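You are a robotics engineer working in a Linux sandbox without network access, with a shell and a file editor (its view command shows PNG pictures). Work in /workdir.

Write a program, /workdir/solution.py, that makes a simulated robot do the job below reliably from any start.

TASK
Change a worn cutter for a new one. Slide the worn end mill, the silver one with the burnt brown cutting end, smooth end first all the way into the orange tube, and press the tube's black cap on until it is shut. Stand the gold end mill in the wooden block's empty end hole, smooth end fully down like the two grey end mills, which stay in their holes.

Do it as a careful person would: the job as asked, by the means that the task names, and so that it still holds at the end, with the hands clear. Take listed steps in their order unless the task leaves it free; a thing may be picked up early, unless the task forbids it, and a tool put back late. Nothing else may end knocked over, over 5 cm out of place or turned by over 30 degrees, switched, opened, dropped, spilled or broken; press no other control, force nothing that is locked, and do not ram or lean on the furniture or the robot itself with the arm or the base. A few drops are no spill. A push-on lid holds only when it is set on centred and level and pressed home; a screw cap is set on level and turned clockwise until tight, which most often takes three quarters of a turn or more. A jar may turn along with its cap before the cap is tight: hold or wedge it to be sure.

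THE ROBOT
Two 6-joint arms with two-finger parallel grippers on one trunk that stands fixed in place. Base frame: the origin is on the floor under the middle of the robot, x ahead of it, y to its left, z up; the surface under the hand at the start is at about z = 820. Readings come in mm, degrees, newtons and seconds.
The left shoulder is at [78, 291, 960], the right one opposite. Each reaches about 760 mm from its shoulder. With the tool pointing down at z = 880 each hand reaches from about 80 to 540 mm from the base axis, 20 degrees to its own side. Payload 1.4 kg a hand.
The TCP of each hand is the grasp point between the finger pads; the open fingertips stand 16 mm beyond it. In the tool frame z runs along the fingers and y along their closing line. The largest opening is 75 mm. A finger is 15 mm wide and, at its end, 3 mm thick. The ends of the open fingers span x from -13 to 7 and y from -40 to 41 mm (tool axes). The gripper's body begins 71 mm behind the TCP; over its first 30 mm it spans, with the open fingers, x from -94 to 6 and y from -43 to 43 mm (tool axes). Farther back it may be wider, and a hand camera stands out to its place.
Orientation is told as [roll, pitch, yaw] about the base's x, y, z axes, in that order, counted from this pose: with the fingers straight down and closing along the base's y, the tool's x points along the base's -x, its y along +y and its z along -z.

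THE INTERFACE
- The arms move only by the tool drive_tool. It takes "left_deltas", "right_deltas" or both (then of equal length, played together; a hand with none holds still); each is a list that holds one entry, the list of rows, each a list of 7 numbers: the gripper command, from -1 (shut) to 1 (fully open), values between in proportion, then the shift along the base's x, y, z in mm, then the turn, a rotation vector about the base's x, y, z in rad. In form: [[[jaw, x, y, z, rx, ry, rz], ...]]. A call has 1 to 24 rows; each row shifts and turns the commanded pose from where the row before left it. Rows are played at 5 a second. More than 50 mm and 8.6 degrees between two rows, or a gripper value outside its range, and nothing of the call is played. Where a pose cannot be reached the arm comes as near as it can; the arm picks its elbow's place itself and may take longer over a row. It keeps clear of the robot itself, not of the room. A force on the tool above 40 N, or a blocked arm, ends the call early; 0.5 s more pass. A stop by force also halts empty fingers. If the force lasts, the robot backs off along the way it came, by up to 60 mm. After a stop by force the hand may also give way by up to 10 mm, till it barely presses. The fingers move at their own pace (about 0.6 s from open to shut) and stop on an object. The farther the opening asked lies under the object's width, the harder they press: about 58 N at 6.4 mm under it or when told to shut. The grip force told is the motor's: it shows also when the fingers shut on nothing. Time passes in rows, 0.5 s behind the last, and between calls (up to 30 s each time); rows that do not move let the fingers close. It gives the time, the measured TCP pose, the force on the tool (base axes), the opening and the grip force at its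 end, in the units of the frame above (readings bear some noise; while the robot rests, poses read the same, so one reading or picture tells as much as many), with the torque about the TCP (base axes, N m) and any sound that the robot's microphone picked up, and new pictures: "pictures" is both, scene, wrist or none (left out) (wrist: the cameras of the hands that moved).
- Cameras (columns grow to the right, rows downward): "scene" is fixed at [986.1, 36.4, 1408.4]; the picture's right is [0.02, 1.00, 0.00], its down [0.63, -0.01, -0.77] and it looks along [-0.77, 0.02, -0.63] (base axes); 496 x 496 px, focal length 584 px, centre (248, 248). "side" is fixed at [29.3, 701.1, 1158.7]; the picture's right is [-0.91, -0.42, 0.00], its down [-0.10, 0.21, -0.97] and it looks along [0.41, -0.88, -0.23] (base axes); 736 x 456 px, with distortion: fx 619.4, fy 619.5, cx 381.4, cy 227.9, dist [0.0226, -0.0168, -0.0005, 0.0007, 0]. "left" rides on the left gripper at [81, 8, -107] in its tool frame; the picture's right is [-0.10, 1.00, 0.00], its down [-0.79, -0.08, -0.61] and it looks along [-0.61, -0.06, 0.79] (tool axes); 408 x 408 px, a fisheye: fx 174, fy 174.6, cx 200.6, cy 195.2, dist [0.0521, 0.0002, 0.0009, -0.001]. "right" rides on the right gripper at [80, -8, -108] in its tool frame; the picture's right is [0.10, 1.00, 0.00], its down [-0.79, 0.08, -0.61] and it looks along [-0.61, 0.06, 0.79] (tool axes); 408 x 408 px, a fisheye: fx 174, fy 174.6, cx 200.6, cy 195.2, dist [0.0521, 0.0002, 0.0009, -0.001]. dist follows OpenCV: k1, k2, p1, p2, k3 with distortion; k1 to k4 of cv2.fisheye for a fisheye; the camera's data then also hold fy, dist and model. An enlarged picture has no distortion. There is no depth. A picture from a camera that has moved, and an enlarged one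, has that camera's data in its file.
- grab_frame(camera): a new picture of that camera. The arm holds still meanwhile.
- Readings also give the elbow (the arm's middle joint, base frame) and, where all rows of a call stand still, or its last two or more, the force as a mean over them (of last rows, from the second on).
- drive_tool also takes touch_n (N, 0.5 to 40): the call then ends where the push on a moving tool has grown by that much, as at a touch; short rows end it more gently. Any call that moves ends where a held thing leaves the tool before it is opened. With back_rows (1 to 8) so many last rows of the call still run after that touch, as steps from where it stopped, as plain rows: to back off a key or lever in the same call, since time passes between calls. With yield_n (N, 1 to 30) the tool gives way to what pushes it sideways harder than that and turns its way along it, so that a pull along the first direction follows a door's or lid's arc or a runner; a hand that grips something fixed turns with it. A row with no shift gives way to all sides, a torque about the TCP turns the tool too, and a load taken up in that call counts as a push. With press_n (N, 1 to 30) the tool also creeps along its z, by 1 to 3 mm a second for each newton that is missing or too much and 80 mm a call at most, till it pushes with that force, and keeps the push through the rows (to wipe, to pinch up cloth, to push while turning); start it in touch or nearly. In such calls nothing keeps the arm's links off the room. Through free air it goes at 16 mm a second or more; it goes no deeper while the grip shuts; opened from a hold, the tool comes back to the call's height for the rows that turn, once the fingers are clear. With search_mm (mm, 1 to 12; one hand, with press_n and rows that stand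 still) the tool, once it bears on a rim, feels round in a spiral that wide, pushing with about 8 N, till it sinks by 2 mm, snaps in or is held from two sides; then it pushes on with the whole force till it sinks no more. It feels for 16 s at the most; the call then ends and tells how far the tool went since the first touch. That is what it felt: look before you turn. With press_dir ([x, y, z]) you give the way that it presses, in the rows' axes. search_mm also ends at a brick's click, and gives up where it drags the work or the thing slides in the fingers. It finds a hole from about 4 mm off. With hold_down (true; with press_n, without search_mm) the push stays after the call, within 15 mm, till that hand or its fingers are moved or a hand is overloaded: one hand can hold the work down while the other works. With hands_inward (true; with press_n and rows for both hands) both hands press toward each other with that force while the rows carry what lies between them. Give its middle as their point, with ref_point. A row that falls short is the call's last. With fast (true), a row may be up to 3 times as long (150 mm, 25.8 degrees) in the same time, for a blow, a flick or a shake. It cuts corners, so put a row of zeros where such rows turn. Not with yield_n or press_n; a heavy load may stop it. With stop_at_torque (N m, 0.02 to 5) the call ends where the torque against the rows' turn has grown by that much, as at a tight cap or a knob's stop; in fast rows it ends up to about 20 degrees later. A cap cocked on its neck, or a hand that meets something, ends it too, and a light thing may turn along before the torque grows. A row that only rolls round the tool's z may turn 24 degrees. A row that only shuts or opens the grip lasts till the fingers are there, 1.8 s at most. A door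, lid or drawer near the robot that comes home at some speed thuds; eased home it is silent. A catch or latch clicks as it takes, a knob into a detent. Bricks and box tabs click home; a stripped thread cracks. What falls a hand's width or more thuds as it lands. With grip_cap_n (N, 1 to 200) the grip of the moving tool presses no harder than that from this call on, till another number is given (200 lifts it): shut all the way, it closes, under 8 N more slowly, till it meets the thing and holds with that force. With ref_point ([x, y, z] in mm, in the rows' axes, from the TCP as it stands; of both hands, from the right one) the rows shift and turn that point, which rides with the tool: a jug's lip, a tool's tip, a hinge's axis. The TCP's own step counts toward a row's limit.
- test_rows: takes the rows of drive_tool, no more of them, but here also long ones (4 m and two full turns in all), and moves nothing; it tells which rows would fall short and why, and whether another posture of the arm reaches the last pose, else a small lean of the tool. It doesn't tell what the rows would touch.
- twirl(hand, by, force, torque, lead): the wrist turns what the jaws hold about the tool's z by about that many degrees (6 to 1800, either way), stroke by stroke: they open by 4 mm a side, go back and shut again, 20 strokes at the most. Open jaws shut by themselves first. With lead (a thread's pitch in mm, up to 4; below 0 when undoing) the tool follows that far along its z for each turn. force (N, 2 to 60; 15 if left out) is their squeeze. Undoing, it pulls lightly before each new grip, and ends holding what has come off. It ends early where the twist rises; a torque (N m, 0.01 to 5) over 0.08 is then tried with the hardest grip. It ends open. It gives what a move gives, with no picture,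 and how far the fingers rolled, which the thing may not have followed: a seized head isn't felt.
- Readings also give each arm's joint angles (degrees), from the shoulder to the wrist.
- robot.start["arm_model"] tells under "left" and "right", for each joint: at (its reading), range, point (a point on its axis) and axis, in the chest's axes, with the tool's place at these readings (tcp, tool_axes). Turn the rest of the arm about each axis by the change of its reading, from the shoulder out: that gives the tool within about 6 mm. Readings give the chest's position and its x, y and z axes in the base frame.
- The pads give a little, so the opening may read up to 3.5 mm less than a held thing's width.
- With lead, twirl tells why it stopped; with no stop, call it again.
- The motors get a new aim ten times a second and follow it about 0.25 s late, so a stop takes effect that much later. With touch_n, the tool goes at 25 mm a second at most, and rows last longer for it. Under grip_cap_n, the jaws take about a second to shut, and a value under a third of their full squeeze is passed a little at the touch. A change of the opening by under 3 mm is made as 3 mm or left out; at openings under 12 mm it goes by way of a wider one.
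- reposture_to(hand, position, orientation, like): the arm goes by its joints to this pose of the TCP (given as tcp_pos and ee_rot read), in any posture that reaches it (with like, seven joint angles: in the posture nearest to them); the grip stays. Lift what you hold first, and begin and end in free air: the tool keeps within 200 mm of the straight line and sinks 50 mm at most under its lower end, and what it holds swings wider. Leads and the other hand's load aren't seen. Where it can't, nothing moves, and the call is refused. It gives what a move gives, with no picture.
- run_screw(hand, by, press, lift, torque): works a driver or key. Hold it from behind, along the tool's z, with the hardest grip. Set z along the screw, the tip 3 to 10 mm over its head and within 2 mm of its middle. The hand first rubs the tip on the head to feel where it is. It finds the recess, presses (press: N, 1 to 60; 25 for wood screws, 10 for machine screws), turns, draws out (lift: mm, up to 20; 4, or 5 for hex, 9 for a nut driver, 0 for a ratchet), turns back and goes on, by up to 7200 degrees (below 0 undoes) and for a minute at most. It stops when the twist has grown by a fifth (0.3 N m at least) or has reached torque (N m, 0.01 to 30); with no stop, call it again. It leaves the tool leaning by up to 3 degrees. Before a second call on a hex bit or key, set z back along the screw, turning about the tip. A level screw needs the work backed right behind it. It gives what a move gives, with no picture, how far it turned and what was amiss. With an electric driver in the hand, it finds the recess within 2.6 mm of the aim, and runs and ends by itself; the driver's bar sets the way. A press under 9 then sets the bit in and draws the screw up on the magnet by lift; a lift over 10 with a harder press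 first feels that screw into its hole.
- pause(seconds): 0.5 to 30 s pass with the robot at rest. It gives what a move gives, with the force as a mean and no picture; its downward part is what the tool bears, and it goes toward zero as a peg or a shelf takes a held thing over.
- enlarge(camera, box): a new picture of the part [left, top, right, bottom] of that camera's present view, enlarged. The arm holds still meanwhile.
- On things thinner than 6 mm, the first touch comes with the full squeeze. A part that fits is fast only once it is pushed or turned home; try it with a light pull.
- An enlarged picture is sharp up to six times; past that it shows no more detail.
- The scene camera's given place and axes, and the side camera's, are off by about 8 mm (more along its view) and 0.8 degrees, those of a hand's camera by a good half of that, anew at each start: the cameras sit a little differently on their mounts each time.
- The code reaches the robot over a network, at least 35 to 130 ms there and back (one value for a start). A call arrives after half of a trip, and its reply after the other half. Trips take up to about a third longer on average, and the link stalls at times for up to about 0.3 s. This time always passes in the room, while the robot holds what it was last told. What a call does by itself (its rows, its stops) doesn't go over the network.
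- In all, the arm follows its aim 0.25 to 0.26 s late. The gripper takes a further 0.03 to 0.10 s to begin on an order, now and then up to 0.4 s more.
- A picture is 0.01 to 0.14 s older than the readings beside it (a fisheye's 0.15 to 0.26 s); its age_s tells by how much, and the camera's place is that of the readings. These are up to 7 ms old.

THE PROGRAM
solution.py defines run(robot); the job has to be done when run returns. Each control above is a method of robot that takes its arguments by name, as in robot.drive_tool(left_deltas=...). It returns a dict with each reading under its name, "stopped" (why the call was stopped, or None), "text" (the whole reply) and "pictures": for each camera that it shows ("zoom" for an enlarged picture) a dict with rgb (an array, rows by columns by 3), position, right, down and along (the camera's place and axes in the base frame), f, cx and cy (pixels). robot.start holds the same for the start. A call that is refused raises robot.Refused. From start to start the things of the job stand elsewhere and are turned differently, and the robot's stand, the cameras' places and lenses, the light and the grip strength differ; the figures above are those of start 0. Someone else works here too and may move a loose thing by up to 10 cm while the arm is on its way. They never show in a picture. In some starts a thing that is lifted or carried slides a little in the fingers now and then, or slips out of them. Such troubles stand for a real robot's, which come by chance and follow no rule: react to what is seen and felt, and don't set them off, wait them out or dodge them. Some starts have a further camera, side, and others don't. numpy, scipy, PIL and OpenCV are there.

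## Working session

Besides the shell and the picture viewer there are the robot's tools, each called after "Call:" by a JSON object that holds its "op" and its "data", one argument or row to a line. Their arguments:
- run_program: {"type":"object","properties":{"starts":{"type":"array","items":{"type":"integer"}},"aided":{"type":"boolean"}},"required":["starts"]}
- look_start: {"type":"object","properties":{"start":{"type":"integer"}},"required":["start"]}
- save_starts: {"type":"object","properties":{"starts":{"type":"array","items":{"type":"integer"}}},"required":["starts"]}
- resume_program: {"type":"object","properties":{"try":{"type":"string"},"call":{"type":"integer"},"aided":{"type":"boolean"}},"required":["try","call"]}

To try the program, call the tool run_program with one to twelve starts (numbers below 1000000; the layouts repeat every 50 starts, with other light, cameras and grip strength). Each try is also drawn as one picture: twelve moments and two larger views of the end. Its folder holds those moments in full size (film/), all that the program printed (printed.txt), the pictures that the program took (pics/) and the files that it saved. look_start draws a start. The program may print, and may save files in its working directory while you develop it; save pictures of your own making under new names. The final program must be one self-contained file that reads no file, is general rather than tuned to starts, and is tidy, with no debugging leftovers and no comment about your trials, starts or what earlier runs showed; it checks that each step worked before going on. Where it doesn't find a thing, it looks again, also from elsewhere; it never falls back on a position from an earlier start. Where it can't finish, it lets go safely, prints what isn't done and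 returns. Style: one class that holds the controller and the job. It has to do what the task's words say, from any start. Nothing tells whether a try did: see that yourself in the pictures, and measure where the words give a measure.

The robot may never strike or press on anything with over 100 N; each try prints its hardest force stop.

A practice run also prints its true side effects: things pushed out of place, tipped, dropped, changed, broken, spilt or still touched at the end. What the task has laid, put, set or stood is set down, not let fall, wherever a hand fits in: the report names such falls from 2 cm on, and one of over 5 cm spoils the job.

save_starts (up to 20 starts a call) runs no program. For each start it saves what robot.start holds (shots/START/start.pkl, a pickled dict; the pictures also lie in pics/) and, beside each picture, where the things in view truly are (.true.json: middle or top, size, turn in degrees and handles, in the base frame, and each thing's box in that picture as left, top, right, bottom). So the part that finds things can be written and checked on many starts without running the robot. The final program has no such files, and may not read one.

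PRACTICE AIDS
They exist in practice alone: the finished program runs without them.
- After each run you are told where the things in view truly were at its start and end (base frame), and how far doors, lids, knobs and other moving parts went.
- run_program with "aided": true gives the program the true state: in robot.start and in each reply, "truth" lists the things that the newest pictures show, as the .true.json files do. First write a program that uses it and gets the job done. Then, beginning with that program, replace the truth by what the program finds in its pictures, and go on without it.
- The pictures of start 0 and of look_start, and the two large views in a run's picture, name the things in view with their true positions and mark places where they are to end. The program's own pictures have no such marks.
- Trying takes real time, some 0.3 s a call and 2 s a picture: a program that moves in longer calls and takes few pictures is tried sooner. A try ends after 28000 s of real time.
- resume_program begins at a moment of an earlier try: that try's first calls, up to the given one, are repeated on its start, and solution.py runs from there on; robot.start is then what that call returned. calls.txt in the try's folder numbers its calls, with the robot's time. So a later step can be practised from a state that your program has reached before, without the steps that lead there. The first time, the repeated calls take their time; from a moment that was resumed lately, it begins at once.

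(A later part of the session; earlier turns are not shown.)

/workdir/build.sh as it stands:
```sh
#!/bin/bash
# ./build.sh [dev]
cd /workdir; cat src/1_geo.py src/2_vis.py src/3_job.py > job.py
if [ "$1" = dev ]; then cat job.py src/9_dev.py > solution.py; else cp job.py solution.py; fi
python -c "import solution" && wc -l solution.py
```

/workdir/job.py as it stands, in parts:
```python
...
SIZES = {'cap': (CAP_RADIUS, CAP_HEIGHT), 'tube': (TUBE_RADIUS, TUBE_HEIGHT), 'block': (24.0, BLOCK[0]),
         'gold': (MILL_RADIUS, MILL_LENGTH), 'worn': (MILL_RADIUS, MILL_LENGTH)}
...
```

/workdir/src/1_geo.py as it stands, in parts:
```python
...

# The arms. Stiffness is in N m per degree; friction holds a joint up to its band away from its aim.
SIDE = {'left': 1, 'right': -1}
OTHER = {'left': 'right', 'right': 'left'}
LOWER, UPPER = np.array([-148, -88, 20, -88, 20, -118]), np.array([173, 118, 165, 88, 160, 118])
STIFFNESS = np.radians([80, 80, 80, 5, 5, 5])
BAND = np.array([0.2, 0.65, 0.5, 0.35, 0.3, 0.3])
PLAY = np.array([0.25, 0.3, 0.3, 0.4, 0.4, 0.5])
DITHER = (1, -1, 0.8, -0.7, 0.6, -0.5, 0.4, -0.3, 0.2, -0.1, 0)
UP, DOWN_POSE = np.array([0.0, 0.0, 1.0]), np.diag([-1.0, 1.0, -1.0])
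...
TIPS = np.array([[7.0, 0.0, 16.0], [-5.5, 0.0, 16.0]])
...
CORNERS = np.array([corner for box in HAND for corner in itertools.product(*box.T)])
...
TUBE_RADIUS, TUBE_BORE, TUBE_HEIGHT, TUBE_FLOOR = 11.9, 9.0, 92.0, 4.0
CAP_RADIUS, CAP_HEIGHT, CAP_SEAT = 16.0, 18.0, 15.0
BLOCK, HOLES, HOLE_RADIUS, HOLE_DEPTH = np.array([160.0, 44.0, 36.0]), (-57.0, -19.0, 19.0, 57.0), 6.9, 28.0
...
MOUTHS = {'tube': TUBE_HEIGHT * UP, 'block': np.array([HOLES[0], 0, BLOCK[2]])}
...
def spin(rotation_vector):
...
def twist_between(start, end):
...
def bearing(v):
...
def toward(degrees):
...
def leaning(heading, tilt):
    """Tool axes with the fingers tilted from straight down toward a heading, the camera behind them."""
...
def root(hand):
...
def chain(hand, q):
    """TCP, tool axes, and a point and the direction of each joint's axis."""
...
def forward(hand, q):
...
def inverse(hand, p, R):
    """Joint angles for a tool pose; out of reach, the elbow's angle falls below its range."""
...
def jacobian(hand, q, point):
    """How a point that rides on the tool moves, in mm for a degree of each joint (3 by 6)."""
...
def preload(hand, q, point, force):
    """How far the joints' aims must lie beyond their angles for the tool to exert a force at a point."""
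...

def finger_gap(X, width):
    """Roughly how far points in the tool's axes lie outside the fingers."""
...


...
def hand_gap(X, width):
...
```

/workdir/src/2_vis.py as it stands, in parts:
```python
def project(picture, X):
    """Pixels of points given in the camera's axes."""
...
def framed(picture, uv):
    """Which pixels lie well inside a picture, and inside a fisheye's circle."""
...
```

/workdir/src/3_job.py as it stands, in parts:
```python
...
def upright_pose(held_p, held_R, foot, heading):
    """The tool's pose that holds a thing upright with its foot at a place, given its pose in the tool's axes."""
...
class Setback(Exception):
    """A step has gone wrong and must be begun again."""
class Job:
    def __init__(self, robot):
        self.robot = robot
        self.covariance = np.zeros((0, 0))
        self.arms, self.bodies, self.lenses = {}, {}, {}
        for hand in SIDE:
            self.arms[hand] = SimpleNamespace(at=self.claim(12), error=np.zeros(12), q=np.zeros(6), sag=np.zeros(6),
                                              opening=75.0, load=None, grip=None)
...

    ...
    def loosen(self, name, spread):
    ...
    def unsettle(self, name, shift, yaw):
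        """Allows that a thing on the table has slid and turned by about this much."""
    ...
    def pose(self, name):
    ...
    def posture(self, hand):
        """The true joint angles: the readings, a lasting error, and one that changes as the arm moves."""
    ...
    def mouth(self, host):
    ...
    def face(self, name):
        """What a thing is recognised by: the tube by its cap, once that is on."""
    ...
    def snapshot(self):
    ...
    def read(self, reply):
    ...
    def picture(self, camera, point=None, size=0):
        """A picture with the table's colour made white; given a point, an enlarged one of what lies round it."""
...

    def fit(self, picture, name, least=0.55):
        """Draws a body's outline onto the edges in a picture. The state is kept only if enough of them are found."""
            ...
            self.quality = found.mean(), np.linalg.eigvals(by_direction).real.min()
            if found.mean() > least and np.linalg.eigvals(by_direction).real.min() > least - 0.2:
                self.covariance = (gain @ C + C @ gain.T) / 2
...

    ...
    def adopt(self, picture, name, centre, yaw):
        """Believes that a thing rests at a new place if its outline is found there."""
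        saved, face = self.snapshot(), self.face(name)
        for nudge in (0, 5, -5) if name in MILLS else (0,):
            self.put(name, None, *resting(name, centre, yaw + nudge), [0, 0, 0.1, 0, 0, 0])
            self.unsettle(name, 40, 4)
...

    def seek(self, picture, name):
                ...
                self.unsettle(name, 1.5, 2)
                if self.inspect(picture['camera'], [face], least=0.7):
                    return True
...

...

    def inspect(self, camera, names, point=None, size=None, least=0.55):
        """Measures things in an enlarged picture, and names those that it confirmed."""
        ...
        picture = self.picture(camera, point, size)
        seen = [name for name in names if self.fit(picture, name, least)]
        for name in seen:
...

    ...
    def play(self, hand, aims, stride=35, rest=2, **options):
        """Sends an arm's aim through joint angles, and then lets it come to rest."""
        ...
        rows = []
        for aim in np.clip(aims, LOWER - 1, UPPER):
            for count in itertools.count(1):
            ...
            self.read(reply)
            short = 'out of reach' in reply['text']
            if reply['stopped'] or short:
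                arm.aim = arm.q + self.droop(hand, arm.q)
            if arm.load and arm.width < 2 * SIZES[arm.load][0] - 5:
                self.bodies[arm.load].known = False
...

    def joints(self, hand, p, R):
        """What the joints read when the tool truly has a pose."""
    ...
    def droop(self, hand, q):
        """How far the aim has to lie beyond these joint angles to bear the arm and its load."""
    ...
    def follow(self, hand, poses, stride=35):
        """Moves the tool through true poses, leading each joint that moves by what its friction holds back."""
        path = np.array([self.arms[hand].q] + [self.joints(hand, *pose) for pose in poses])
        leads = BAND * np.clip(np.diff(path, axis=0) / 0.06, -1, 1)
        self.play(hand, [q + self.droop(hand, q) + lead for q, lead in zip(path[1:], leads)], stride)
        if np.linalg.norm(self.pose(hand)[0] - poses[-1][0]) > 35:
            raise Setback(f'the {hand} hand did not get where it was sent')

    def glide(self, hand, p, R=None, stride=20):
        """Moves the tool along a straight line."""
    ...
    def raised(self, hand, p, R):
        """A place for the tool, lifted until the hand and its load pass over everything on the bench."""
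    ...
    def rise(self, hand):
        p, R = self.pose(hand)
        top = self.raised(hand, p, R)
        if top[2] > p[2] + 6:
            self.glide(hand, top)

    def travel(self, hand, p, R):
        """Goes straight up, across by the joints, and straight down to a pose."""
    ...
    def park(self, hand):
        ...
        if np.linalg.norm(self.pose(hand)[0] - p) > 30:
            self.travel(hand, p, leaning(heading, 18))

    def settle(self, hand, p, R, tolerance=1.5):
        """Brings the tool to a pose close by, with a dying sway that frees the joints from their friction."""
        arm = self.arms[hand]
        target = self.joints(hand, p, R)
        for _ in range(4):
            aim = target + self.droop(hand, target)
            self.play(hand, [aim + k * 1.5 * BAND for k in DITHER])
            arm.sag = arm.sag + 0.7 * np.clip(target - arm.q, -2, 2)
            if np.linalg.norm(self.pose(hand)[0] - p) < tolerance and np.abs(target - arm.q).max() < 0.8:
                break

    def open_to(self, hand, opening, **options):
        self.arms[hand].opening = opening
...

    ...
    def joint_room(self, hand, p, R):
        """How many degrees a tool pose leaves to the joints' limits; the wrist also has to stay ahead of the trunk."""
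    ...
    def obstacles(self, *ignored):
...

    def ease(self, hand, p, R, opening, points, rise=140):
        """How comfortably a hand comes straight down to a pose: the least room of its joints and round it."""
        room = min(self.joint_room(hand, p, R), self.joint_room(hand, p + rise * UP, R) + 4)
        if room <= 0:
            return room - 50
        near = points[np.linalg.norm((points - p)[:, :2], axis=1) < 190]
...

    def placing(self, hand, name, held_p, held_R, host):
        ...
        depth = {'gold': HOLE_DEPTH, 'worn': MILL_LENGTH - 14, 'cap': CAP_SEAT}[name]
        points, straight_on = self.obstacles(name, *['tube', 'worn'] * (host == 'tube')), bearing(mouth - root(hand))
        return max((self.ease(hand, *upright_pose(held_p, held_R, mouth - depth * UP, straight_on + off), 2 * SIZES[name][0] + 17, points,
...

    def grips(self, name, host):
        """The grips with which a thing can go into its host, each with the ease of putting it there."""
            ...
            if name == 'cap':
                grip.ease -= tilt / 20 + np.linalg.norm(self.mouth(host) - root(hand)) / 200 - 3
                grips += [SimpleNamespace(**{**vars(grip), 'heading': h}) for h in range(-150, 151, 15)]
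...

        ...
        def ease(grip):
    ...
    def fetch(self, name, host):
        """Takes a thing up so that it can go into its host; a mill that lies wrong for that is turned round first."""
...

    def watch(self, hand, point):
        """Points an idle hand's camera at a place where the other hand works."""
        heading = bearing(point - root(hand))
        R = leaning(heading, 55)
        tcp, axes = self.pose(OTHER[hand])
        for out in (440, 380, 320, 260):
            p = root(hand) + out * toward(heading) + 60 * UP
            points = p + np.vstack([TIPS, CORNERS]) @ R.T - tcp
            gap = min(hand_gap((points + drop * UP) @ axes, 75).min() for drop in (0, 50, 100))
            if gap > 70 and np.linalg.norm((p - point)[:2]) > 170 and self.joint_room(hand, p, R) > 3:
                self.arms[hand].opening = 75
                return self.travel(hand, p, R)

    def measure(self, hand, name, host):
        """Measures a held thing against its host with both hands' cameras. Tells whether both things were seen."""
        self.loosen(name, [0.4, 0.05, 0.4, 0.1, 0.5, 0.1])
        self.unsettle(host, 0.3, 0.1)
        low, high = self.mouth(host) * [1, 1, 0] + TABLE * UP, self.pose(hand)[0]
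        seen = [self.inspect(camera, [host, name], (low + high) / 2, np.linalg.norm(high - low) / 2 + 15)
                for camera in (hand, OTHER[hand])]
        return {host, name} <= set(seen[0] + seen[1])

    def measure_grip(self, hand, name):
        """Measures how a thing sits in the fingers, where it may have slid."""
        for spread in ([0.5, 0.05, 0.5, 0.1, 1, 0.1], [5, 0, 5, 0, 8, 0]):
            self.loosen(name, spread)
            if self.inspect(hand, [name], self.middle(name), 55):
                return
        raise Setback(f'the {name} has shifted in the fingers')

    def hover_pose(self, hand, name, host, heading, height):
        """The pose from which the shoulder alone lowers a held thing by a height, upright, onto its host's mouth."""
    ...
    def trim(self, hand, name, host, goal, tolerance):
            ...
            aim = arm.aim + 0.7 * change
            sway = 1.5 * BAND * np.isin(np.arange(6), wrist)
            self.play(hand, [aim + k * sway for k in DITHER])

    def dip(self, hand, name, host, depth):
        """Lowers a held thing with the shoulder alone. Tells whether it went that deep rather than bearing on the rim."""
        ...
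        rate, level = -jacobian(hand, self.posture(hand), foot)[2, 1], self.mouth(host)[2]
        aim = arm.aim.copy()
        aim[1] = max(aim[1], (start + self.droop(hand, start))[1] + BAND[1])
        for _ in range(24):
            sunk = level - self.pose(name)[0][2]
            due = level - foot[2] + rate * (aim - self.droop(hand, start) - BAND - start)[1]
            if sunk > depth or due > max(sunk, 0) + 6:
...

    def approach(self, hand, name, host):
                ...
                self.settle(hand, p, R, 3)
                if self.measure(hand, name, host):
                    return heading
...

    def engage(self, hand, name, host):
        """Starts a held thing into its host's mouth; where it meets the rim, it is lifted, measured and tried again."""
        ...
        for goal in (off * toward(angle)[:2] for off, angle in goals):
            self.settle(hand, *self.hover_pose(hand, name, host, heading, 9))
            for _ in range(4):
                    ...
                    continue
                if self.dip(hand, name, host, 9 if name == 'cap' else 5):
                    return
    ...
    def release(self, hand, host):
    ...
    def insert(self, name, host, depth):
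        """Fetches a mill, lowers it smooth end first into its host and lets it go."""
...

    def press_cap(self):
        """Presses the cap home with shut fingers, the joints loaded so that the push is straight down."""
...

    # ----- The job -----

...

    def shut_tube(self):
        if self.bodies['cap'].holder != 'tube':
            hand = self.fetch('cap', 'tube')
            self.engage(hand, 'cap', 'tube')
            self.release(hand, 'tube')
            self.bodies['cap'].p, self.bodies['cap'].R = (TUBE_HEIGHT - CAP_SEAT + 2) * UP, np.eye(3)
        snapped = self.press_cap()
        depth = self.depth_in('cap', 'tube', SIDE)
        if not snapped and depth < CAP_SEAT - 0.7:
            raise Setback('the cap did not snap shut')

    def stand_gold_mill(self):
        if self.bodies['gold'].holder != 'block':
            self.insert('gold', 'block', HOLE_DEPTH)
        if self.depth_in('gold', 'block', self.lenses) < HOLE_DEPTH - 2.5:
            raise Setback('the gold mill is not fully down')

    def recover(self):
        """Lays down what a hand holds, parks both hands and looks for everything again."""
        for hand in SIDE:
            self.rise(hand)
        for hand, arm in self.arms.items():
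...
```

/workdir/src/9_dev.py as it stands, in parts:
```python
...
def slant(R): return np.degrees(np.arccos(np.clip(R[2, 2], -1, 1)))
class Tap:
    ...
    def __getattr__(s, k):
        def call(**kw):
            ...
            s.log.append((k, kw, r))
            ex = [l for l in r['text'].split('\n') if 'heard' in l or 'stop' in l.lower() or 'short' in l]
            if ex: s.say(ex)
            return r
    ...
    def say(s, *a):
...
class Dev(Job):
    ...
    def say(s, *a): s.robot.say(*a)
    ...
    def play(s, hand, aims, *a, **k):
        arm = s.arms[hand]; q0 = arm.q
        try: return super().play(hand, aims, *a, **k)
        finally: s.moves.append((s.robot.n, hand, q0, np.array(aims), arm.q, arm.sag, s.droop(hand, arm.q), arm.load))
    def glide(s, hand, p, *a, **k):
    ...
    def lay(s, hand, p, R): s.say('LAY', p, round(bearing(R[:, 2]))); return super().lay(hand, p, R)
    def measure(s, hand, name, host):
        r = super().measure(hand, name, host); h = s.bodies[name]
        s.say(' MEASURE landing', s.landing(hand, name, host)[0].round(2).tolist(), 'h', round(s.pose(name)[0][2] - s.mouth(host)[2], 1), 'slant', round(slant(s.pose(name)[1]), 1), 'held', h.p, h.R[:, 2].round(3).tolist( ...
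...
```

```bash
cd /workdir && python - <<'E'
def rep(a,b,n=1):
    global s
    assert s.count(a)==n,(a,s.count(a))
    s=s.replace(a,b)
p='src/1_geo.py'; s=open(p).read()
rep("np.array([-148, -88, 20, -88, 20, -118])","np.array([-148, -88, 32, -88, 20, -118])")
rep("BAND = np.array([0.2, 0.65, 0.5, 0.35, 0.3, 0.3])\n","")
rep("DITHER = (1, -1, 0.8, -0.7, 0.6, -0.5, 0.4, -0.3, 0.2, -0.1, 0)","DITHER = (-1.6, 1.35, -1.2, 1.05, -0.9, 0.75, -0.6, 0.45, -0.3, 0.15, 0)")
rep("# The arms. Stiffness is in N m per degree; friction holds a joint up to its band away from its aim.","# The arms. Stiffness is in N m per degree; play is how far a joint's true angle wanders about its reading.")
rep('''def finger_gap(''','''def band(hand, q):
    """How far friction may hold each joint away from its aim; the shoulder's grows with the arm's reach."""
    reach = np.linalg.norm((chain(hand, q)[2][3] - root(hand))[:2])
    return np.array([0.2, max(reach, 200) / 520, 0.45, 0.3, 0.38, 0.32])


def within_reach(hand, p, R):
    """A tool pose, with the tool tilted outward as far as the elbow needs to stay bent."""
    for tilt in range(0, 40, 2):
        tilted = spin(np.radians(tilt) * toward(bearing(p - root(hand)) - 90)) @ R
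        if inverse(hand, p, tilted)[2] >= LOWER[2]:
            break
    return p, tilted


def finger_gap(''')
open(p,'w').write(s)

p='src/3_job.py'; s=open(p).read()
rep("def fit(self, picture, name, least=0.55):","def fit(self, picture, name, strict=False):")
rep("""            if found.mean() > least and""","""            least = (0.62 if name == 'cap' else 0.5) + 0.11 * strict
            if found.mean() > least and""")
rep("if self.inspect(picture['camera'], [face], least=0.7):","if len(self.inspect(picture['camera'], {face, name}, strict=True)) == len({face, name}):")
rep("""    def inspect(self, camera, names, point=None, size=None, least=0.55):""","""    def inspect(self, camera, names, point=None, size=None, strict=False):""")
rep("""{face, name}, strict=True)) == len({face, name}):""","""parts, strict=True)) == len(parts):""")
rep("""        saved, face = self.snapshot(), self.face(name)
        for reach in""","""        saved, face = self.snapshot(), self.face(name)
        parts = sorted({face, name})
        for reach in""")
rep("self.fit(picture, name, least)]","self.fit(picture, name, strict)]")
rep("""        for aim in np.clip(aims, LOWER - 1, UPPER):""","""        for aim in np.clip(aims, LOWER - 3, UPPER):""")
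rep("""            short = 'out of reach' in reply['text']
            if reply['stopped'] or short:
                arm.aim = arm.q + self.droop(hand, arm.q)
""","""            self.snapped |= 'snap' in reply['text']
            short = 'out of reach' in reply['text']
            if reply['stopped'] or short:
                arm.aim = arm.q
""")
rep("""        self.arms, self.bodies, self.lenses = {}, {}, {}
""","""        self.arms, self.bodies, self.lenses = {}, {}, {}
        self.snapped = False
""")
rep("""        path = np.array([self.arms[hand].q] + [self.joints(hand, *pose) for pose in poses])
        leads = BAND * np.clip(np.diff(path, axis=0) / 0.06, -1, 1)
        self.play(hand, [q + self.droop(hand, q) + lead for q, lead in zip(path[1:], leads)], stride)
""","""        path = np.array([self.arms[hand].q] + [self.joints(hand, *within_reach(hand, *pose)) for pose in poses])
        ways = np.clip(np.diff(path, axis=0) / 0.06, -1, 1)
        self.play(hand, [q + self.droop(hand, q) + way * band(hand, q) for q, way in zip(path[1:], ways)], stride)
""")
rep("""        top = self.raised(hand, p, R)
        start, end = self.posture(hand), inverse(hand, top, R)
""","""        self.arms[hand].sag = np.zeros(6)
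        top = self.raised(hand, p, R)
        start, end = self.posture(hand), inverse(hand, *within_reach(hand, top, R))
""")
rep("""            self.travel(hand, p, leaning(heading, 18))
""","""            self.travel(hand, p, leaning(heading, 18))
            self.anchor(hand)

    def anchor(self, hand):
        \"\"\"Tells the robot an arm's aim outright, so that the rows that follow start exactly from it.\"\"\"
        q = self.arms[hand].aim
        p, R = forward(hand, q)
        angles = Rotation.from_matrix(R @ DOWN_POSE).as_euler('xyz', degrees=True)
        self.read(self.robot.reposture_to(hand=hand, position=p.tolist(), orientation=angles.tolist(),
                                          like=np.insert(q, 2, 0).tolist()))
""")
a=s.index("        target = self.joints(hand, p, R)\n        for _ in range(4):"); b=s.index("    def open_to(")
s=s[:a]+'''        target = self.joints(hand, *within_reach(hand, p, R))
        for _ in range(3):
            aim = target + self.droop(hand, target)
            self.play(hand, [aim + k * band(hand, aim) for k in DITHER])
            now, axes = self.pose(hand)
            if np.linalg.norm(now - p) < tolerance and np.linalg.norm(twist_between(axes, R)) < np.radians(1):
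                break
            arm.sag = arm.sag + 0.5 * np.clip(target - arm.q, -2, 2)

'''+s[b:]
rep("def settle(self, hand, p, R, tolerance=1.5):","def settle(self, hand, p, R, tolerance=2.0):")
rep("sway = 1.5 * BAND * np.isin(np.arange(6), wrist)","sway = band(hand, aim) * np.isin(np.arange(6), wrist)")
rep("grip.ease -= tilt / 20 +","grip.ease -= tilt / 10 +")
rep("np.linalg.norm(self.mouth(host) - root(hand)) / 200 - 3","np.linalg.norm(self.mouth(host) - root(hand)) / 100 - 6")
a=s.index("    def watch(self"); b=s.index("    def measure_grip(")
s=s[:a]+'''    def watch(self, hand, point):
        """Points an idle hand's camera at a place where the other hand works, if there is room for that."""
        tcp, axes = self.pose(OTHER[hand])
        for off, out in itertools.product((0, 15, 30), (440, 380, 320, 260, 200)):
            p = root(hand) + out * toward(bearing(point - root(hand)) + off * SIDE[hand]) + 60 * UP
            R = leaning(bearing(point - p), 55)
            points = p + np.vstack([TIPS, CORNERS]) @ R.T - tcp
            gap = min(hand_gap((points + drop * UP) @ axes, 75).min() for drop in (0, 50, 100))
            if gap > 70 and np.linalg.norm((p - point)[:2]) > 150 and self.joint_room(hand, p, R) > 3:
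                self.arms[hand].opening = 75
                return self.travel(hand, p, R)

    def seen_together(self, name, host, point, size):
        """Measures a thing and its host with every camera that has them in view. Tells whether both were seen."""
        cameras = [camera for camera, lens in self.lenses.items()
                   if self.in_view(camera, point)]
        return {host, name} <= {seen for camera in cameras for seen in self.inspect(camera, [host, name], point, size)}

    def in_view(self, camera, point):
        eye, axes = self.pose(f'{camera} camera')
        return framed(self.lenses[camera], project(self.lenses[camera], (point - eye) @ axes))

    def measure(self, name, host):
        """Measures a held thing against its host."""
        self.loosen(name, [0.4, 0.05, 0.4, 0.1, 0.5, 0.1])
        self.unsettle(host, 0.3, 0.1)
        return self.seen_together(name, host, self.mouth(host) + (5 if host == 'block' else -5) * UP, 52)

'''+s[b:]
rep("""        cameras = [camera for camera, lens in self.lenses.items()
                   if self.in_view(camera, point)]
""","""        cameras = [camera for camera in (*SIDE, 'scene') if self.in_view(camera, point)]
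""")
rep("self.measure(hand, name, host)","self.measure(name, host)",2)
rep("""        aim = arm.aim.copy()
        aim[1] = max(aim[1], (start + self.droop(hand, start))[1] + BAND[1])
""","""        aim, slipping = arm.aim.copy(), (start + self.droop(hand, start) + band(hand, start))[1]
        aim[1] = max(aim[1], slipping)
""")
rep("rate * (aim - self.droop(hand, start) - BAND - start)[1]","rate * (aim[1] - slipping)")
rep("self.hover_pose(hand, name, host, heading, 9)","self.hover_pose(hand, name, host, heading, 10)")
rep("self.dip(hand, name, host, 9 if name == 'cap' else 5)","self.dip(hand, name, host, CAP_SEAT - 4.5 if name == 'cap' else 5)")
a=s.index("    def press_cap(self"); b=s.index("    # ----- The job")
s=s[:a]+'''    def press(self, hand, tip):
        """Pushes straight down with a point of the tool, harder and harder until the cap snaps shut."""
        arm, (p, R) = self.arms[hand], self.pose(hand)
        start, across = p + R @ tip, np.zeros(3)
        for force in (1, 2, 3, *range(4, 28, 2)):
            p, axes = self.pose(hand)
            now = p + axes @ tip
            drift = (now - start) * [1, 1, 0]
            if self.snapped or np.linalg.norm(drift) > 12:
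                break
            across -= 0.06 * drift
            q = self.joints(hand, now - drift - R @ tip, R)
            self.play(hand, [q + arm.sag + preload(hand, self.posture(hand), now, across - force * UP)], rest=1)
        q = self.joints(hand, np.append(start[:2], now[2]) - R @ tip, R)
        self.play(hand, np.linspace(arm.aim, q + arm.sag, 7)[1:])

    def press_with_fingertips(self):
        """Presses the cap home from above with shut fingers."""
        top = self.pose('cap')[0] + CAP_HEIGHT * UP
        plans = []
        for hand, tilt in itertools.product(SIDE, range(8, 50, 2)):
            R = leaning(bearing(top - root(hand)), tilt)
            p = top - R @ TIPS[0]
            lever = abs(np.degrees(jacobian(hand, inverse(hand, p, R), top)[2, 3]))
            plans.append((min(self.joint_room(hand, p + 25 * UP, R), 10) * 20 - lever, hand, tilt))
        _, hand, tilt = max(plans)
        arm, R = self.arms[hand], leaning(bearing(top - root(hand)), tilt)
        self.park(OTHER[hand])
        arm.opening = 50
        self.travel(hand, top + 35 * UP - R @ TIPS[0], R)
        self.watch(OTHER[hand], top)
        arm.opening = 0
        for height in (22, 14):
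            self.depth_in('cap', 'tube')
            self.settle(hand, self.pose('cap')[0] + (CAP_HEIGHT + height) * UP - R @ TIPS[0], R)
        self.depth_in('cap', 'tube')
        top = self.pose('cap')[0] + CAP_HEIGHT * UP
        self.glide(hand, top + UP - R @ TIPS[0], R, 2)
        self.press(hand, TIPS[0])
        self.glide(hand, top + 25 * UP - R @ TIPS[0], R, 5)

    def depth_in(self, name, host):
        """Measures how deep a thing sits in its host."""
        self.unsettle(host, 2, 0.5)
        self.loosen(name, [0.3, 0.3, 1, 0.7, 0.7, 0])
        if not self.seen_together(name, host, self.mouth(host) + (15 if host == 'block' else -35) * UP, 72):
            raise Setback(f'the {name} is not seen in the {host}')
        return MOUTHS[host][2] - self.bodies[name].p[2]

'''+s[b:]
a=s.index("    def shut_tube(self"); b=s.index("    def recover(self")
s=s[:a]+'''    def shut_tube(self):
        cap = self.bodies['cap']
        if cap.holder != 'tube':
            hand = self.fetch('cap', 'tube')
            self.snapped = False
            self.engage(hand, 'cap', 'tube')
            self.press(hand, cap.p + CAP_HEIGHT * cap.R[:, 2])
            self.release(hand, 'tube')
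            cap.p, cap.R = (TUBE_HEIGHT - CAP_SEAT + 1) * UP, np.eye(3)
        elif not self.snapped:
            self.press_with_fingertips()
        if self.depth_in('cap', 'tube') < CAP_SEAT - 4 or not self.snapped:
            raise Setback('the cap did not snap shut')

    def stand_gold_mill(self):
        if self.bodies['gold'].holder != 'block':
            self.insert('gold', 'block', HOLE_DEPTH)
        if self.depth_in('gold', 'block') < HOLE_DEPTH - 2.5:
            raise Setback('the gold mill is not fully down')

'''+s[b:]
open(p,'w').write(s)
p='src/9_dev.py'; s=open(p).read()
rep("""    def measure(s, hand, name, host):
        r = super().measure(hand, name, host); h = s.bodies[name]""","""    def press(s, hand, tip):
        s.say('PRESS tilt', round(180 - slant(s.pose(hand)[1])), 'q', s.arms[hand].q); s.tip = hand, tip
        try: super().press(hand, tip)
        finally: s.tip = None
    tip = None
    def measure(s, name, host):
        r = super().measure(name, host); h = s.bodies[name]; hand = h.holder""")
rep("""        try: return super().play(hand, aims, *a, **k)
        finally: s.moves""","""        try:
            r = super().play(hand, aims, *a, **k)
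            if s.tip: p, R = s.pose(hand); s.say('  push', p + R @ s.tip[1] - s.mouth('tube'), 'F', np.array(r[hand + '_wrist_force']), 'aim-q', arm.aim - arm.q)
            return r
        finally: s.moves""")
rep("ex = [l for l in r['text'].split('\\n') if 'heard' in l or 'stop' in l.lower() or 'short' in l]","ex = [l[:200] for l in r['text'].split('\\n') if 'heard' in l or 'stopped' in l.lower() or 'short' in l]")
open(p,'w').write(s)
E
./build.sh dev; cat t_plan.py | head -20; export OMP_NUM_THREADS=1; timeout 500 python t_plan.py | cut -c1-200
```

```text
1463 solution.py
from off import *
for i in range(30):
    j=true_job(i); t0=time.time(); out=[]
    for name,host in(('worn','tube'),('cap','tube'),('gold','block')):
        G=j.grips(name,host); e,g=j.best_grip(name,*j.pose(name),G,j.obstacles(name))
        if name in MILLS and e<6:
            e2,g2,pose=j.turning(name,G); e3,g3=j.best_grip(name,*pose,G,j.obstacles(name))
            out.append(f"{name} {e2:.0f} A:{g2.hand[0]} {g2.along} {g2.heading} {g2.tilt} -> {(pose[0]+41.5*pose[1][:,2]-j.middle(name))[:2].round()} {bearing(pose[1][:,2]):.0f} B:{g3.hand[0]} {g3.tilt} {g3.ease:.0f}")
        else: out.append(f"{name} {e:.0f} {g.hand[0]} h{g.heading} t{g.tilt} {g.ease:.0f}")
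        if name!='gold': j.put(name,'tube',j.pose('tube')[0]+(4 if name=='worn' else 77)*UP,np.eye(3),np.zeros(6))
    print(i,' | '.join(out),round(time.time()-t0))
0 worn 8 r h0 t-20 14 | cap 15 l h-45 t20 14 | gold 10 A:l 42 180 34 -> [-90. -90.] 165 B:r -20 13 1
1 worn 12 A:l 42 180 22 -> [45.  0.] 150 B:r -30 15 | cap 16 r h30 t20 14 | gold 11 A:l 42 180 34 -> [-45.   0.] 165 B:r -25 13 1
2 worn 13 A:l 42 180 22 -> [0. 0.] 90 B:l -30 15 | cap 13 r h-15 t36 13 | gold 6 A:l 72 180 34 -> [0. 0.] 105 B:l -20 8 0
3 worn 8 r h0 t-20 14 | cap 17 r h45 t20 15 | gold 11 A:l 42 180 22 -> [-45. -90.] 165 B:r -20 13 1
4 worn 13 A:l 42 180 34 -> [0. 0.] 75 B:l -30 15 | cap 16 r h30 t20 15 | gold -68 A:l 42 180 34 -> [-45.  45.] -135 B:l -20 -53 0
5 worn 13 A:l 42 180 34 -> [0. 0.] 75 B:l -30 15 | cap 12 l h-60 t36 12 | gold -68 A:l 42 180 34 -> [-45.  45.] -135 B:l -20 -53 0
6 worn 13 A:l 42 180 34 -> [0. 0.] 75 B:l -30 15 | cap 13 r h15 t28 13 | gold -68 A:l 42 180 34 -> [-45.  45.] -135 B:l -20 -53 0
7 worn 13 A:l 42 180 34 -> [0. 0.] 75 B:l -30 15 | cap 14 l h-45 t28 13 | gold 8 A:l 72 180 34 -> [-90. -45.] 165 B:r -20 11 1
8 worn 13 A:l 42 180 22 -> [0. 0.] 75 B:l -30 15 | cap 13 l h-75 t36 12 | gold 8 A:l 42 180 34 -> [-90. -45.] 165 B:r -20 11 1
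9 worn 13 A:l 42 180 22 -> [0. 0.] 75 B:l -30 15 | cap 13 l h-45 t36 12 | gold 8 A:l 42 180 34 -> [-90. -45.] 165 B:r -20 11 0
10 worn 13 A:l 42 180 22 -> [0. 0.] 75 B:l -30 15 | cap 13 l h-75 t36 12 | gold 8 A:l 42 180 34 -> [-90. -45.] 165 B:r -20 11 1
11 worn 13 A:l 42 180 34 -> [0. 0.] 75 B:l -30 15 | cap 2 r h90 t12 15 | gold 5 A:l 57 180 34 -> [-90. -90.] 150 B:r -20 8 0
12 worn 13 A:l 42 180 34 -> [0. 0.] 75 B:l -30 15 | cap 16 r h30 t20 15 | gold -68 A:l 42 180 34 -> [-45.  45.] -135 B:l -20 -53 0
13 worn 12 A:l 72 180 34 -> [ 0. 45.] 75 B:l -30 15 | cap 13 r h75 t36 13 | gold 7 A:l 42 180 34 -> [0. 0.] 90 B:l -20 8 1
14 worn 12 A:l 42 180 22 -> [45.  0.] 150 B:r -30 15 | cap 14 r h30 t28 13 | gold 11 A:l 72 180 34 -> [-45.   0.] 165 B:r -25 13 1
15 worn 8 r h0 t-20 15 | cap 14 l h-30 t28 14 | gold 10 A:l 42 180 22 -> [-90. -90.] 165 B:r -20 13 1
16 worn 12 A:l 42 180 22 -> [45.  0.] 165 B:r -30 15 | cap 17 r h45 t20 15 | gold 12 A:l 42 180 22 -> [-45. -45.] 165 B:r -20 13 1
17 worn 12 A:l 42 180 22 -> [ 45. -45.] 150 B:r -30 15 | cap 16 l h-45 t20 14 | gold 4 A:l 72 180 34 -> [ 0. 45.] 90 B:l -20 8 1
18 worn 13 A:l 42 180 34 -> [0. 0.] 75 B:l -30 15 | cap 14 r h30 t28 13 | gold 8 A:l 42 180 34 -> [-90. -45.] 165 B:r -20 11 1
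19 worn 13 A:l 42 180 34 -> [0. 0.] 75 B:l -30 15 | cap 15 r h0 t20 15 | gold 10 A:l 42 180 34 -> [-45. -90.] 150 B:r -20 12 1
20 worn 0 A:l 72 180 34 -> [0. 0.] 60 B:l -20 15 | cap 13 r h75 t36 13 | gold 7 A:l 42 180 34 -> [0. 0.] 90 B:l -25 8 1
21 worn 13 A:l 42 180 22 -> [0. 0.] 90 B:l -30 15 | cap 13 l h-75 t28 13 | gold 6 A:l 72 180 34 -> [0. 0.] 105 B:l -20 8 0
22 worn 13 A:l 42 180 34 -> [0. 0.] 75 B:l -30 15 | cap 13 l h-30 t36 12 | gold -68 A:l 72 180 34 -> [-90.   0.] 90 B:l -20 -53 0
23 worn 2 A:l 72 180 34 -> [0. 0.] 60 B:l -20 15 | cap 13 r h90 t36 13 | gold 7 A:l 42 180 34 -> [0. 0.] 90 B:l -20 8 1
24 worn 13 A:l 42 180 22 -> [0. 0.] 75 B:l -30 15 | cap 15 r h30 t20 15 | gold 8 A:l 42 180 34 -> [-90. -45.] 165 B:r -20 11 1
25 worn 4 A:l 12 180 12 -> [ 0. 90.] 75 B:l -20 14 | cap 14 r h105 t28 14 | gold 7 A:l 42 180 34 -> [0. 0.] 90 B:l -25 8 1
26 worn 13 A:l 42 180 34 -> [0. 0.] 75 B:l -30 15 | cap 13 r h30 t36 12 | gold -68 A:l 42 180 34 -> [-45.  45.] -135 B:l -20 -53 0
27 worn 12 A:l 42 180 22 -> [45.  0.] 165 B:r -30 15 | cap 16 r h75 t12 16 | gold 12 A:l 42 180 22 -> [-45. -45.] 165 B:r -20 13 1
28 worn 12 A:l 42 180 22 -> [45.  0.] 165 B:r -30 15 | cap 16 r h30 t20 15 | gold 12 A:l 42 180 22 -> [-45. -45.] 165 B:r -20 13 1
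29 worn 12 A:l 42 180 22 -> [45.  0.] 165 B:r -30 15 | cap 15 r h45 t20 14 | gold 12 A:l 42 180 22 -> [-45. -45.] 165 B:r -20 13 1
```

```bash
cd /workdir && python - <<'E'
def rep(a,b,n=1):
    global s
    assert s.count(a)==n,(a,s.count(a))
    s=s.replace(a,b)
p='src/3_job.py'; s=open(p).read()
rep("def ease(self, hand, p, R, opening, points, rise=140):","def ease(self, hand, p, R, opening, points, descent=35):")
rep("""        room = min(self.joint_room(hand, p, R), self.joint_room(hand, p + rise * UP, R) + 4)
        if room <= 0:
""","""        room = min(self.joint_room(hand, p, R), self.joint_room(hand, p + descent * UP, R) + 2)
        if room > 0:
            room = min(room, self.joint_room(hand, *within_reach(hand, p + max(descent + 10, 130) * UP, R)) + 8)
        if room <= 0:
""")
a=s.index("        points, straight_on = self.obstacles"); b=s.index("    def grips(")
s=s[:a]+'''        points = self.obstacles(name, *['tube', 'worn'] * (host == 'tube'))
        plans = []
        for off in range(-60, 61, 10):
            heading = bearing(mouth - root(hand)) + off
            p, R = upright_pose(held_p, held_R, mouth - depth * UP, heading)
            plans.append((self.ease(hand, p, R, 2 * SIZES[name][0] + 17, points, depth + 22) - abs(off) / 25, heading))
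        return max(plans)

'''+s[b:]
open(p,'w').write(s)
E
./build.sh dev;  export OMP_NUM_THREADS=1; timeout 500 python t_plan.py | cut -c1-200 | sed -n '1p;3p;5,7p;12p;18p;21p;23,27p'
```

```text
1469 solution.py
0 worn 8 r h0 t-20 14 | cap 15 l h-45 t20 14 | gold 12 A:l 42 180 34 -> [-45. -45.] 165 B:r -20 13 0
2 worn 13 A:l 42 180 22 -> [0. 0.] 75 B:l -25 15 | cap 13 r h-15 t36 13 | gold 7 A:l 42 180 34 -> [0. 0.] 90 B:l -20 8 1
4 worn 13 A:l 42 180 22 -> [0. 0.] 75 B:l -30 15 | cap 15 r h30 t20 14 | gold 6 A:l 42 180 34 -> [0. 0.] -135 B:l -20 8 1
5 worn 13 A:l 42 180 22 -> [0. 0.] 75 B:l -30 15 | cap 12 l h-60 t36 12 | gold 6 A:l 42 180 34 -> [0. 0.] -135 B:l -20 8 1
6 worn 13 A:l 42 180 34 -> [0. 0.] 75 B:l -30 15 | cap 13 r h15 t28 13 | gold 6 A:l 42 180 34 -> [0. 0.] 90 B:l -20 8 1
11 worn 13 A:l 42 180 34 -> [0. 0.] 75 B:l -30 15 | cap 2 r h90 t12 11 | gold 7 A:l 57 180 34 -> [-45. -45.] 150 B:r -20 9 0
17 worn 12 A:l 42 180 22 -> [ 45. -45.] 150 B:r -30 15 | cap 15 l h-45 t20 14 | gold 4 A:l 72 180 34 -> [0. 0.] 165 B:r -25 13 1
20 worn 0 A:l 72 180 34 -> [0. 0.] 60 B:l -20 15 | cap 13 r h75 t36 13 | gold 7 A:l 42 180 22 -> [0. 0.] 90 B:l -20 9 1
22 worn 13 A:l 42 180 34 -> [0. 0.] 75 B:l -30 15 | cap 12 l h-30 t36 11 | gold 5 A:l 72 180 34 -> [-45. -90.] 150 B:r -20 8 1
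23 worn 2 A:l 72 180 34 -> [0. 0.] 60 B:l -20 15 | cap 13 r h90 t36 13 | gold 9 A:l 42 180 22 -> [-45.   0.] 165 B:r -20 12 1
24 worn 13 A:l 42 180 22 -> [0. 0.] 75 B:l -25 15 | cap 15 r h30 t20 14 | gold 10 A:l 42 180 34 -> [ -0. -90.] 150 B:r -20 12 1
25 worn 5 A:l 12 180 12 -> [ 0. 45.] 165 B:r -30 15 | cap 13 r h105 t28 13 | gold 7 A:l 42 180 22 -> [0. 0.] 90 B:l -20 9 1
26 worn 13 A:l 42 180 22 -> [0. 0.] 75 B:l -30 15 | cap 12 r h30 t36 11 | gold 6 A:l 42 180 34 -> [0. 0.] 90 B:l -20 8 1
```

Call:
{"op": "run_program", "data": {
  "starts": [0,9,22],
  "aided": true
}}

```text
start 0: the program ran to its end; ended at 442 s after 270 calls; force stops 0; side effects: none; picture: runs/023_start0/film.png
truly, at the start (base frame, mm): worn 12 mm end mill middle [344.0, 100.0, 826.0], turned -90.0 degrees; tube top [487.0, 61.0, 824.0], turned -115.0 degrees; end mill tube middle [487.0, 61.0, 866.0], turned -115.0 degrees; 12 mm end mill middle [459.0, 150.0, 826.0], turned -90.0 degrees; fourth block hole top [620.0, 63.0, 828.0], turned -90.0 degrees; tube cap middle [360.0, 10.0, 829.0], turned -90.0 degrees; tool holder middle [362.0, 503.0, 1087.0], turned -90.0 degrees; 12 mm end mill middle [620.0, 177.0, 869.0], turned -90.0 degrees; 12 mm end mill middle [620.0, 101.0, 869.0], turned -50.0 degrees; collet nut middle [620.0, 320.0, 927.0], turned -90.0 degrees; tool holder middle [449.0, 511.0, 1082.0], turned -90.0 degrees; end mill block middle [620.0, 120.0, 838.0], turned -90.0 degrees; collet chuck middle [620.0, 320.0, 882.0], turned -90.0 degrees; collet middle [626.0, -140.0, 844.0], turned -90.0 degrees; collet middle [626.0, -192.0, 844.0], turned -90.0 degrees; tool holder middle [554.0, 517.0, 1090.0], turned -90.0 degrees
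truly, at the end (base frame, mm): worn 12 mm end mill middle [487.0, 60.0, 865.0], turned 145.0 degrees; tube top [487.0, 61.0, 824.0], turned -115.0 degrees; end mill tube middle [487.0, 61.0, 866.0], turned -115.0 degrees; 12 mm end mill middle [619.0, 63.0, 869.0], turned 158.0 degrees; fourth block hole top [620.0, 63.0, 828.0], turned -90.0 degrees; tool holder middle [362.0, 503.0, 1087.0], turned -90.0 degrees; collet nut middle [620.0, 320.0, 927.0], turned -90.0 degrees; collet chuck middle [620.0, 320.0, 882.0], turned -90.0 degrees
truly, parts that move: bench scale tare button slides from 0 (shut) to 2 (open) mm: -0 at the start, -0 to -0 on the way, -0 at the end; main switch turns from 0 (shut) to 90 (open) degrees: 90 at the start, 90 to 90 on the way, 90 at the end; clamp switch turns from 0 (shut) to 90 (open) degrees: 0 at the start, 0 to 0 on the way, 0 at the end; park button slides from 0 (shut) to 4 (open) mm: -0 at the start, -0 to -0 on the way, -0 at the end

start 9: the program ran to its end; ended at 4533 s after 2361 calls; force stops 0; side effects: mill block was pushed out of place; mill is still touched; picture: runs/023_start9/film.png
truly, at the start (base frame, mm): worn 12 mm end mill middle [394.0, 50.0, 826.0], turned -90.0 degrees; tube top [549.0, 25.0, 824.0], turned 135.0 degrees; end mill tube middle [549.0, 25.0, 866.0], turned 135.0 degrees; 12 mm end mill middle [508.0, 100.0, 826.0], turned -90.0 degrees; fourth block hole top [670.0, 13.0, 828.0], turned -90.0 degrees; tube cap middle [410.0, -40.0, 829.0], turned -90.0 degrees; tool holder middle [412.0, 453.0, 1087.0], turned -90.0 degrees; tool holder middle [499.0, 461.0, 1082.0], turned -90.0 degrees; 12 mm end mill middle [670.0, 127.0, 869.0], turned -90.0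 degrees
truly, at the end (base frame, mm): worn 12 mm end mill middle [542.0, 28.0, 865.0], turned 77.0 degrees; tube top [544.0, 28.0, 824.0], turned 135.0 degrees; end mill tube middle [544.0, 28.0, 866.0], turned 135.0 degrees; 12 mm end mill middle [173.0, 403.0, 1009.0], turned 142.0 degrees; fourth block hole top [443.0, 123.0, 828.0], turned -27.0 degrees; tool holder middle [412.0, 453.0, 1087.0], turned -90.0 degrees; tool holder middle [499.0, 461.0, 1082.0], turned -90.0 degrees; 12 mm end mill middle [340.0, 173.0, 869.0], turned -11.0 degrees; end mill block middle [392.0, 148.0, 838.0], turned -27.0 degrees; 12 mm end mill middle [411.0, 139.0, 869.0], turned 14.0 degrees
truly, parts that move: bench scale tare button slides from 0 (shut) to 2 (open) mm: -0 at the start, -0 to -0 on the way, -0 at the end
Setback: the gold does not go into the block.
Setback: the gold does not go into the block.
Setback: the gold does not go into the block.
Setback: the gold does not go into the block.
Not done: the gold end mill does not stand in the block.

start 22: the program ran to its end; ended at 463 s after 272 calls; force stops 0; side effects: none; picture: runs/023_start22/film.png
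truly, at the start (base frame, mm): worn 12 mm end mill middle [444.0, 50.0, 826.0], turned -90.0 degrees; tube top [545.0, 29.0, 824.0], turned 62.0 degrees; end mill tube middle [545.0, 29.0, 866.0], turned 62.0 degrees; 12 mm end mill middle [559.0, 100.0, 826.0], turned -90.0 degrees; fourth block hole top [720.0, 13.0, 828.0], turned -90.0 degrees; tube cap middle [460.0, -40.0, 829.0], turned -90.0 degrees; tool holder middle [462.0, 453.0, 1087.0], turned -90.0 degrees; tool holder middle [549.0, 461.0, 1082.0], turned -90.0 degrees
truly, at the end (base frame, mm): worn 12 mm end mill middle [542.0, 31.0, 865.0], turned 76.0 degrees; tube top [544.0, 30.0, 824.0], turned 61.0 degrees; end mill tube middle [544.0, 30.0, 866.0], turned 61.0 degrees; 12 mm end mill middle [720.0, 13.0, 869.0], turned 50.0 degrees; fourth block hole top [720.0, 13.0, 828.0], turned -90.0 degrees; tool holder middle [462.0, 454.0, 1087.0], turned -87.0 degrees
truly, parts that move: bench scale tare button slides from 0 (shut) to 2 (open) mm: -0 at the start, -0 to -0 on the way, -0 at the end
```

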